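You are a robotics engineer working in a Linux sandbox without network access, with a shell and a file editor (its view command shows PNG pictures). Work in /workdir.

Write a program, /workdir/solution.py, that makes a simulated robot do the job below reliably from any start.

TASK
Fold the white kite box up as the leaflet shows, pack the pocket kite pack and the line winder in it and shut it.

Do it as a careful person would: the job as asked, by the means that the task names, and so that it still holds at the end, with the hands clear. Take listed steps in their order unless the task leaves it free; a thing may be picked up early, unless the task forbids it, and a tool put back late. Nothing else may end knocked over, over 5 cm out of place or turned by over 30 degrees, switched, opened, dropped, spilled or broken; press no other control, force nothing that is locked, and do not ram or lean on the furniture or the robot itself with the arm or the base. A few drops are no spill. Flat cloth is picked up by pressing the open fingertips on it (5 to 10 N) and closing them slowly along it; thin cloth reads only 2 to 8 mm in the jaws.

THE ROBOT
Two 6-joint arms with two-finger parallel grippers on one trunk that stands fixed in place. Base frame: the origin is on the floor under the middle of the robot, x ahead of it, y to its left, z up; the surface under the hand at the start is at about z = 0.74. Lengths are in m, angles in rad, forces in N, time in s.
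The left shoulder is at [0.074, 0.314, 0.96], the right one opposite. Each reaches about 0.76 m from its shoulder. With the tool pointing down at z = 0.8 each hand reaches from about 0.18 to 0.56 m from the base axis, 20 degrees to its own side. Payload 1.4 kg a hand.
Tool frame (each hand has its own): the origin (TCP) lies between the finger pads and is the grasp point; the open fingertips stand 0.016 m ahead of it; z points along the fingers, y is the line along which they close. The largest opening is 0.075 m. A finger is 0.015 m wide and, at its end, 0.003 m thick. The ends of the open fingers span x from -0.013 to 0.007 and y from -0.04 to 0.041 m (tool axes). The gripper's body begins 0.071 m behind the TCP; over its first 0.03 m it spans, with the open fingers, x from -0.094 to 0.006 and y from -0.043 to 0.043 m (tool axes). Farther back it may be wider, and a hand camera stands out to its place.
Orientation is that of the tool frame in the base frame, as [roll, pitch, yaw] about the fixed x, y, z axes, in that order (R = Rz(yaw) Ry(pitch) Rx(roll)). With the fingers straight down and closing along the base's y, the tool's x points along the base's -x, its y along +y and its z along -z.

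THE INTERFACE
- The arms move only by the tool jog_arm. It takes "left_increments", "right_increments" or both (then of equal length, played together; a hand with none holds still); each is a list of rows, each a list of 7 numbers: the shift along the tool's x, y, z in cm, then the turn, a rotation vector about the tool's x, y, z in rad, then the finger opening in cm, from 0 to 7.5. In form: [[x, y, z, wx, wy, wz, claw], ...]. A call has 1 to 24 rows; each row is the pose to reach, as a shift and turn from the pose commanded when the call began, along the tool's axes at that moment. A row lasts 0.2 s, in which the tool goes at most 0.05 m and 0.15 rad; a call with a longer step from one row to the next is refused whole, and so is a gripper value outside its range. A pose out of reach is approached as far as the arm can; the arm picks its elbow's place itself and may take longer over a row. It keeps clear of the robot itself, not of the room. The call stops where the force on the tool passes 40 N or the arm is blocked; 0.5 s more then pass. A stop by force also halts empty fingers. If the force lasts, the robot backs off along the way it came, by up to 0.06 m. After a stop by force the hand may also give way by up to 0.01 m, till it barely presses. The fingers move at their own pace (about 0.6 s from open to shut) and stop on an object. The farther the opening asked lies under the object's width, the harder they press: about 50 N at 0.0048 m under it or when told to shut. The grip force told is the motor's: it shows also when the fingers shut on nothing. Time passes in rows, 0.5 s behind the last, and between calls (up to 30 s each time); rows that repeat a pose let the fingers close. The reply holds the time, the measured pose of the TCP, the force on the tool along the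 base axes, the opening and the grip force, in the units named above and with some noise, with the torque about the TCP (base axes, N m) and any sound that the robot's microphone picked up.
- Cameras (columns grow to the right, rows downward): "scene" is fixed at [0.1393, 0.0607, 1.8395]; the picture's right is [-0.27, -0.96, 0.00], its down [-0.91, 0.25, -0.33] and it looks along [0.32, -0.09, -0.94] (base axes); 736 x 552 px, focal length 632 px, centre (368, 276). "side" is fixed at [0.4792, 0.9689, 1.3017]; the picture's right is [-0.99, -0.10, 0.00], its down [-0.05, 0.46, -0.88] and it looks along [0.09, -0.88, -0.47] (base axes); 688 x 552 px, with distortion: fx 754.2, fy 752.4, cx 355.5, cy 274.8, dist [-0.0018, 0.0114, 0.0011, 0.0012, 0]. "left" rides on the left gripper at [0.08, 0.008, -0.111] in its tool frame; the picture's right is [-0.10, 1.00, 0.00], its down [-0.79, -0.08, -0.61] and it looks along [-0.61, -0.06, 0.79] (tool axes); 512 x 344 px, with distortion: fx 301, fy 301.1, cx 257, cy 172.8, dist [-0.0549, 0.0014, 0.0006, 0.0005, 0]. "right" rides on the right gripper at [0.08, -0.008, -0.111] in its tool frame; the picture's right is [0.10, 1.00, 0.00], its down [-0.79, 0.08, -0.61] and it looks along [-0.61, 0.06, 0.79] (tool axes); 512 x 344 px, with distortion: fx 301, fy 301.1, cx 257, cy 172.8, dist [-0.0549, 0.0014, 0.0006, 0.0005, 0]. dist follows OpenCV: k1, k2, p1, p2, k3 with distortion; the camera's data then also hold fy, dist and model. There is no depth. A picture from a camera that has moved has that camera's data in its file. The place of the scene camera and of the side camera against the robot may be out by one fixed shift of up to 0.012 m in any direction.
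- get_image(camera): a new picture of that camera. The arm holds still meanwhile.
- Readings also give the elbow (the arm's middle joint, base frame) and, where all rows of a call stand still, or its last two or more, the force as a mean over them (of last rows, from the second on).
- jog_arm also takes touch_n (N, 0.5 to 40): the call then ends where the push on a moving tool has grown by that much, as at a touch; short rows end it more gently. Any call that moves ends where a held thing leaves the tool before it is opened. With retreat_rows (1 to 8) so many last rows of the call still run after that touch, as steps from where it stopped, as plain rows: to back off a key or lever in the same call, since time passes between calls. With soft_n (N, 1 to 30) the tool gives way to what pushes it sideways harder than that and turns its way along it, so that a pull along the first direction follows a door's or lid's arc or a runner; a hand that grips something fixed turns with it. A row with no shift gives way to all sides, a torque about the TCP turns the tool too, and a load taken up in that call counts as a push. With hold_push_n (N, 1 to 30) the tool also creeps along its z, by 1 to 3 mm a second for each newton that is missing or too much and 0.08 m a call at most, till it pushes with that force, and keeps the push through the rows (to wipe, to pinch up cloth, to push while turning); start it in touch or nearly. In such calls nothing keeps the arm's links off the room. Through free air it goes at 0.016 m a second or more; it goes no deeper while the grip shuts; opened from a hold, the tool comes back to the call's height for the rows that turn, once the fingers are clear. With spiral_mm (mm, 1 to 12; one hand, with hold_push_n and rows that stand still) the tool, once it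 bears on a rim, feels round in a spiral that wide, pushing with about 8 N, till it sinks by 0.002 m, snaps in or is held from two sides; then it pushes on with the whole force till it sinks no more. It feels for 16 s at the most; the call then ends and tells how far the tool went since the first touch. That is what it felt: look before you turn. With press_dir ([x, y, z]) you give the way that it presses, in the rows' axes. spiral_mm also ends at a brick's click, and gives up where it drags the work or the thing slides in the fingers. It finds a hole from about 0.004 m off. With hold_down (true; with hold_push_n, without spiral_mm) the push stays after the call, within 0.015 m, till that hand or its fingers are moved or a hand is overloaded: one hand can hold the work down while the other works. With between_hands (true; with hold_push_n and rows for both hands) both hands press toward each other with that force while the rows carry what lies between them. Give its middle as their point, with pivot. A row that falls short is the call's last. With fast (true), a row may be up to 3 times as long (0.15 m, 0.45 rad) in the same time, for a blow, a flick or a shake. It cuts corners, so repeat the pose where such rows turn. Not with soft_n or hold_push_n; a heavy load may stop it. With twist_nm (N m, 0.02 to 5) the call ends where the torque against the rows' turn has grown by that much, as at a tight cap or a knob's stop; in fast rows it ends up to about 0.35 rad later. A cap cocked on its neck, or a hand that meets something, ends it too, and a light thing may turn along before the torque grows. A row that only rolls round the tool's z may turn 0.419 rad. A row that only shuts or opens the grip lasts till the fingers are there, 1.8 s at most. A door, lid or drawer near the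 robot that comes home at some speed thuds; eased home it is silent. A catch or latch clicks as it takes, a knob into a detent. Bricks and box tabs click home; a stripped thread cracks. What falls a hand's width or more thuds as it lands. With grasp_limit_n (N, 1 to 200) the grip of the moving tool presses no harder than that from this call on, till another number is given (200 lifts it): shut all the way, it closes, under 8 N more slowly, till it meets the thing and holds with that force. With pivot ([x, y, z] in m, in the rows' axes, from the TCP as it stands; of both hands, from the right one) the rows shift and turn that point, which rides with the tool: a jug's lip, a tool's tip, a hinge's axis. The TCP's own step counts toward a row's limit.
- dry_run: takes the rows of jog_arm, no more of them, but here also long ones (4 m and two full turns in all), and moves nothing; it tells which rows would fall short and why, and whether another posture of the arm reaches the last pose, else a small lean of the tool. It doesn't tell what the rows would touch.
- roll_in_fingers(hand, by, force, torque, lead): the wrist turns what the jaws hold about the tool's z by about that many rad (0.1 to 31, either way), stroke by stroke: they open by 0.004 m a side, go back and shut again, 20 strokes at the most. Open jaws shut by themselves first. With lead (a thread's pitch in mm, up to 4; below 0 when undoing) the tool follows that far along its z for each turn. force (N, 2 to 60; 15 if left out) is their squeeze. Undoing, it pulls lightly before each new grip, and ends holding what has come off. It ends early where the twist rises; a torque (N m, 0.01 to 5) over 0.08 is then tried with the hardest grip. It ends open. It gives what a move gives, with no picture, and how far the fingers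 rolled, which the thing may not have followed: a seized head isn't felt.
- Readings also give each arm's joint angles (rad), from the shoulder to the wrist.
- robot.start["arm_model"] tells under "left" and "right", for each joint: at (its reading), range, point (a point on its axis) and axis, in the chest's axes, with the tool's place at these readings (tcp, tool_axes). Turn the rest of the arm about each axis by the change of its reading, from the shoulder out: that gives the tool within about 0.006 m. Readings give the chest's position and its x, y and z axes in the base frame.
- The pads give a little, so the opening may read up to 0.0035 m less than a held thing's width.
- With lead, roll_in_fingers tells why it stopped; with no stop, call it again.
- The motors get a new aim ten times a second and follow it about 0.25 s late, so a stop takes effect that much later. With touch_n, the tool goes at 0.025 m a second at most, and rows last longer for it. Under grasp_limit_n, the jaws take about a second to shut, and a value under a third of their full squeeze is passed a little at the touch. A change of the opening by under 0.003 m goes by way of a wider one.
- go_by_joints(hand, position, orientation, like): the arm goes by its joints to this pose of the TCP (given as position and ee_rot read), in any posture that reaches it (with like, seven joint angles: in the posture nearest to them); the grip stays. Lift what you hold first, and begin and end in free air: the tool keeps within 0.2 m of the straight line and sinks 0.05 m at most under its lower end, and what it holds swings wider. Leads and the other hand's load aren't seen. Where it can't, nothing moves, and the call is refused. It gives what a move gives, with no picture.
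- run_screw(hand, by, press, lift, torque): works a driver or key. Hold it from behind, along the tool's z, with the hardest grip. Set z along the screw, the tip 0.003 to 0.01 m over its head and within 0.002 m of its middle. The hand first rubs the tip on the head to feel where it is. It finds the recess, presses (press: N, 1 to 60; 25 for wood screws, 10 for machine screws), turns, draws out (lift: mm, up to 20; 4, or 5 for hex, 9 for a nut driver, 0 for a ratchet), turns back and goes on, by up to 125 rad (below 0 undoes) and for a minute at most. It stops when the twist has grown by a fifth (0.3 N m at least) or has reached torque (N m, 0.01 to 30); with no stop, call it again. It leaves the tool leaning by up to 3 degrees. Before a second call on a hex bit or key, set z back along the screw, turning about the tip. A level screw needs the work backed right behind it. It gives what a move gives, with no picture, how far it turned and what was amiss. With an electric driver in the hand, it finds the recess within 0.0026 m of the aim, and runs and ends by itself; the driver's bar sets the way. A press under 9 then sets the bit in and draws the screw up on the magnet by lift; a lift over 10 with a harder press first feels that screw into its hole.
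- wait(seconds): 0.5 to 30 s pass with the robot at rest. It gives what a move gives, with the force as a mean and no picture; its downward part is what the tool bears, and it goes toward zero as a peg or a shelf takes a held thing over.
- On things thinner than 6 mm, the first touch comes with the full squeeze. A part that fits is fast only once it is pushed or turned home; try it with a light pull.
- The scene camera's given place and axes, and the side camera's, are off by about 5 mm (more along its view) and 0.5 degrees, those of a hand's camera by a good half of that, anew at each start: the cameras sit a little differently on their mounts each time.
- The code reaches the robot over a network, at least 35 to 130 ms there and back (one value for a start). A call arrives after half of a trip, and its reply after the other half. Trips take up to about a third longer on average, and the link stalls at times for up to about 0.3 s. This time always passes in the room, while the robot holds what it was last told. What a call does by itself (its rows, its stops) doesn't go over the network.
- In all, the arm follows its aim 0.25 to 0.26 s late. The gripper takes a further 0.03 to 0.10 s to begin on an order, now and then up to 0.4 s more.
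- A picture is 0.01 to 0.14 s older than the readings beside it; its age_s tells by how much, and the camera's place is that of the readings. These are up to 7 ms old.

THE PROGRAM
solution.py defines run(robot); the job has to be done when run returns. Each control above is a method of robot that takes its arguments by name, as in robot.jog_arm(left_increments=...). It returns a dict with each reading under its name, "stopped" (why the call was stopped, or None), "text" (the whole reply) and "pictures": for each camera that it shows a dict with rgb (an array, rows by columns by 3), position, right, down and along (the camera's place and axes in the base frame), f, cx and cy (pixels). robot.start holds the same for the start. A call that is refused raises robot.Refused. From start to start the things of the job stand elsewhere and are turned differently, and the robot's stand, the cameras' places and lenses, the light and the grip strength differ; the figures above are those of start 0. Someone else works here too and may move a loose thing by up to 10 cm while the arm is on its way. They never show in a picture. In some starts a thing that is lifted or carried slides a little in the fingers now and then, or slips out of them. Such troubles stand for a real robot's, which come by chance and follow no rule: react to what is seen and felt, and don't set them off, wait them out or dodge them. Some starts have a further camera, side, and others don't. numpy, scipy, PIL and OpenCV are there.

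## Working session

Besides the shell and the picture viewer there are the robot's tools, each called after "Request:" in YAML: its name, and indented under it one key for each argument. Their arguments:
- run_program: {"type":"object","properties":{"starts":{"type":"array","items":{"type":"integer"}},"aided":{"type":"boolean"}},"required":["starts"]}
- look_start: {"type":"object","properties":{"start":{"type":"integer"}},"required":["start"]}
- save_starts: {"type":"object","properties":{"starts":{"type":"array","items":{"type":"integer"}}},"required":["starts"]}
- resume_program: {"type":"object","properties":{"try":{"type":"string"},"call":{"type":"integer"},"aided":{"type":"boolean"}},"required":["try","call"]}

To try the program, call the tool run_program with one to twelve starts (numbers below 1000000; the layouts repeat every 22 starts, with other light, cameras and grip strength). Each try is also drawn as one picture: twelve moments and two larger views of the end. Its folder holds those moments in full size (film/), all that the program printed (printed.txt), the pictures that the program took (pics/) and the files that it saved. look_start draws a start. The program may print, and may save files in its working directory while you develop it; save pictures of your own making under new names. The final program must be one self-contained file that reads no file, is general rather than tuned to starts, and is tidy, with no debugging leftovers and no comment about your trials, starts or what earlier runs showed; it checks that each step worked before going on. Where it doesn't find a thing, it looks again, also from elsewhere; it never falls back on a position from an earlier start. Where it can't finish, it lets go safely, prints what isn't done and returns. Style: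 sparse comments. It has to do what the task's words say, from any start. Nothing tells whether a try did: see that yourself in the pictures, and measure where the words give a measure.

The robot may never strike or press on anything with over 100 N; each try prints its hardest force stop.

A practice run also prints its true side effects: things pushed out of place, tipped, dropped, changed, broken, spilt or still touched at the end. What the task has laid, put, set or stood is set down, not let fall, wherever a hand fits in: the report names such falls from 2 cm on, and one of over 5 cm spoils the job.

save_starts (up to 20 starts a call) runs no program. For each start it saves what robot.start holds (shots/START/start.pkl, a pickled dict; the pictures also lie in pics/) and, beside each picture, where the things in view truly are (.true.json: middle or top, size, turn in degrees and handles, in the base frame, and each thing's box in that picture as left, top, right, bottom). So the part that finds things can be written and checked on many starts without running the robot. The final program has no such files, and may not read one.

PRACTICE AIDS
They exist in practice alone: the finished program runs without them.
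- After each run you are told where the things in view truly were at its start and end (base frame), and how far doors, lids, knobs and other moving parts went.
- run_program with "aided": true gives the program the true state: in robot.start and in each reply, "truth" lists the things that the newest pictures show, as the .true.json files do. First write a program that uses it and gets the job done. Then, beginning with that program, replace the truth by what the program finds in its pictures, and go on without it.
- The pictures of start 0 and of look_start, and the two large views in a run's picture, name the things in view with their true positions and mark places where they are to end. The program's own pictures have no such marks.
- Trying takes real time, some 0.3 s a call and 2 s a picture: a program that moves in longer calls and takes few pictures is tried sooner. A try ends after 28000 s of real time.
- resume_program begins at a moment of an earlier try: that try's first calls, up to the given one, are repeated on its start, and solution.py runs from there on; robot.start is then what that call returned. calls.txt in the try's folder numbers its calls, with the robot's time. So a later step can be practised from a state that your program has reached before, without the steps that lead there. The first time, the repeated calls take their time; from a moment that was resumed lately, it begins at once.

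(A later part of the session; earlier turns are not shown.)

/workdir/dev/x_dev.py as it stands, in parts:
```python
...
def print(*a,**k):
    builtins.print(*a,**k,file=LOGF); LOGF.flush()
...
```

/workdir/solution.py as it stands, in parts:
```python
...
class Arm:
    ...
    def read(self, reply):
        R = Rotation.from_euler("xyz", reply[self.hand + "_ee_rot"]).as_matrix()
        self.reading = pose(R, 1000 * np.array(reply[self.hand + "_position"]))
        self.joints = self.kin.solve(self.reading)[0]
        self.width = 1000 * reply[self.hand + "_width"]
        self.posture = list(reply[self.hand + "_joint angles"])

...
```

View /workdir/v/end.png

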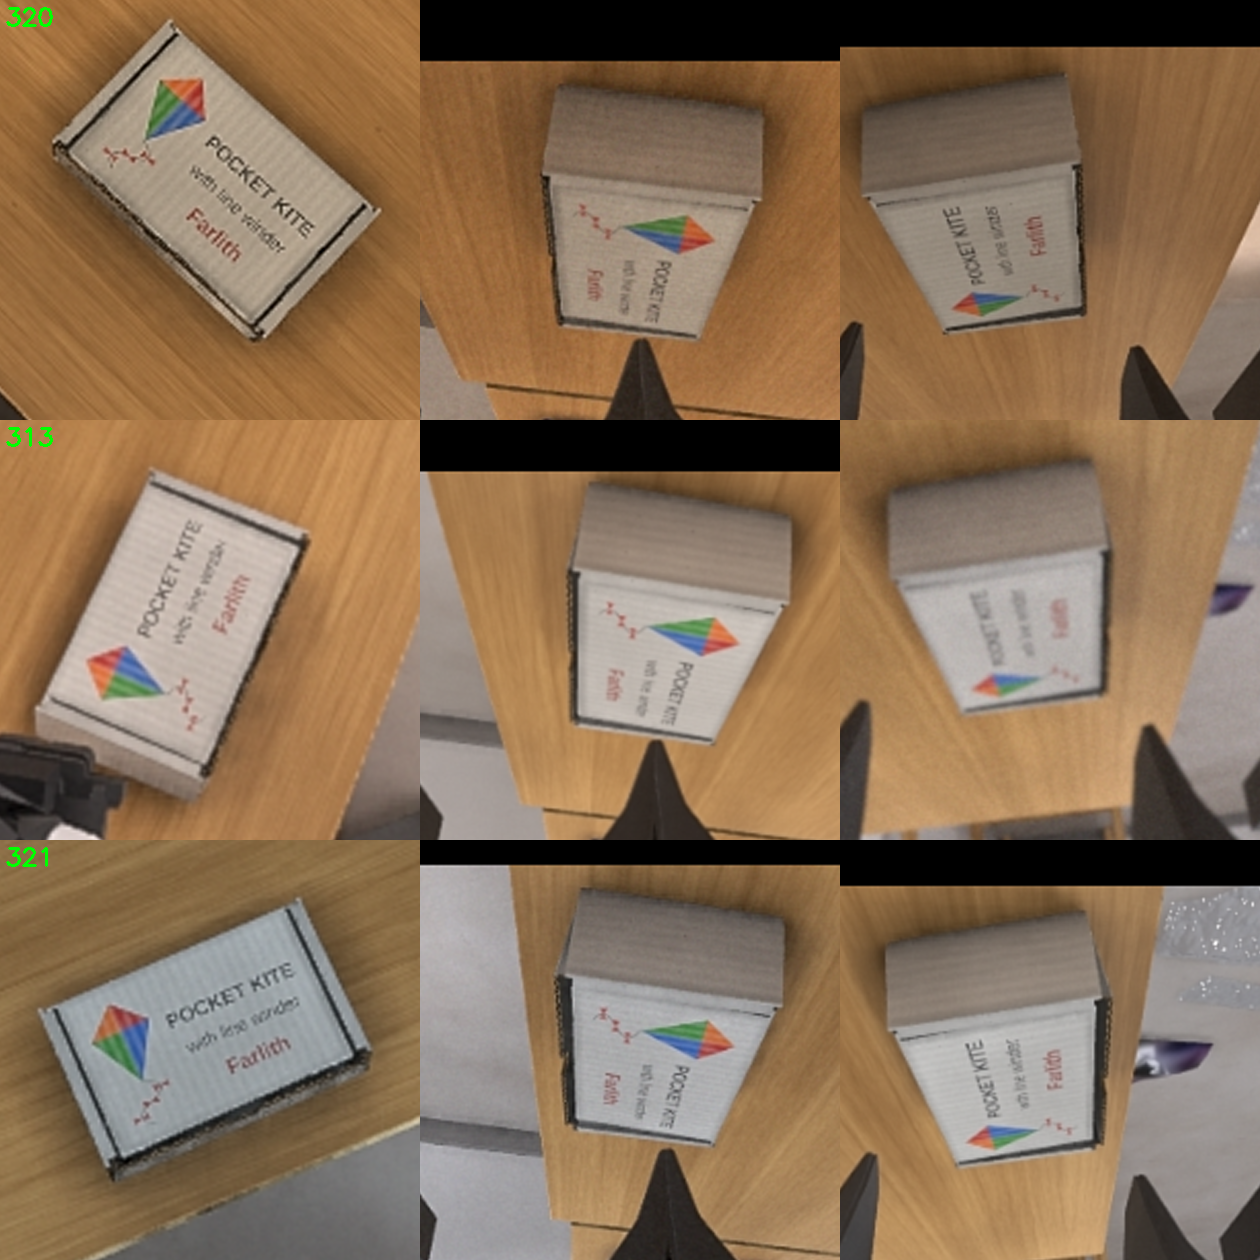

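```bash
cd /workdir && cmp solution.py old/final_087.py && cmp solution.py runs/088_start321/solution.py && echo "same as tested"; grep -n -i "open(\|pickle\|truth\|probe\|imwrite\|imread\|print(\|#\|TODO\|debug" solution.py | cut -c1-170; head -22 solution.py; tail -22 solution.py; python3 - <<'E'
import ast
t=ast.parse(open('/workdir/solution.py').read())
for f in ast.walk(t):
    if isinstance(f,ast.FunctionDef):
        st={n.id for n in ast.walk(f) if isinstance(n,ast.Name) and isinstance(n.ctx,ast.Store)}
        ld={n.id for n in ast.walk(f) if isinstance(n,ast.Name) and isinstance(n.ctx,ast.Load)}
        if st-ld-{'_'}: print('unused',f.name,st-ld-{'_'})
E
```

```text
same as tested
10:# Lengths are in mm. Box frame: u along the box, v toward the lid, z up from the table.
1347:            # The hand's height is surer than its place, so it takes the upright wall anew.
1880:        # A flap that stayed in the jaws has been folded; a second fold would take its spring.
1960:            print(f"Stopped: {trouble}. Not done: {'; '.join(what for what, _ in steps[index:])}.")
1962:    print("The box is folded, packed and shut.")
import re
from contextlib import suppress
from itertools import product

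import cv2
import numpy as np
from scipy.optimize import least_squares
from scipy.spatial.transform import Rotation

# Lengths are in mm. Box frame: u along the box, v toward the lid, z up from the table.
HANDS = ("left", "right")
SIDE = {"left": 1, "right": -1}
EX, EY, EZ = np.eye(3)


def vec(*a):
    return np.array(a, float)


def unit(v):
    v = np.asarray(v, float)
    return v / np.linalg.norm(v)
                ("raise the front wall", self.raise_front),
                ("raise the back wall", self.raise_back),
                ("turn the box", lambda: self.bring_to(SQUARE)),
                ("fold the ears in", self.fold_ears),
                ("stand the long walls up", self.stand_walls),
                ("fold the right side wall", lambda: self.fold_side(1)),
                ("fold the left side wall", lambda: self.fold_side(-1)),
                ("pack the kite pack", lambda: self.pack(PACK, 28, 16)),
                ("pack the line winder", lambda: self.pack(WINDER, -24, -3)),
                ("fold the lid's flaps", self.fold_flaps),
                ("shut the lid", self.close)]


def run(robot):
    job = Job(robot)
    steps = job.steps()
    for index, (_, step) in enumerate(steps):
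        trouble = job.carry_out(step)
        if trouble:
            print(f"Stopped: {trouble}. Not done: {'; '.join(what for what, _ in steps[index:])}.")
            return
    print("The box is folded, packed and shut.")
unused in_box {'T'}
```

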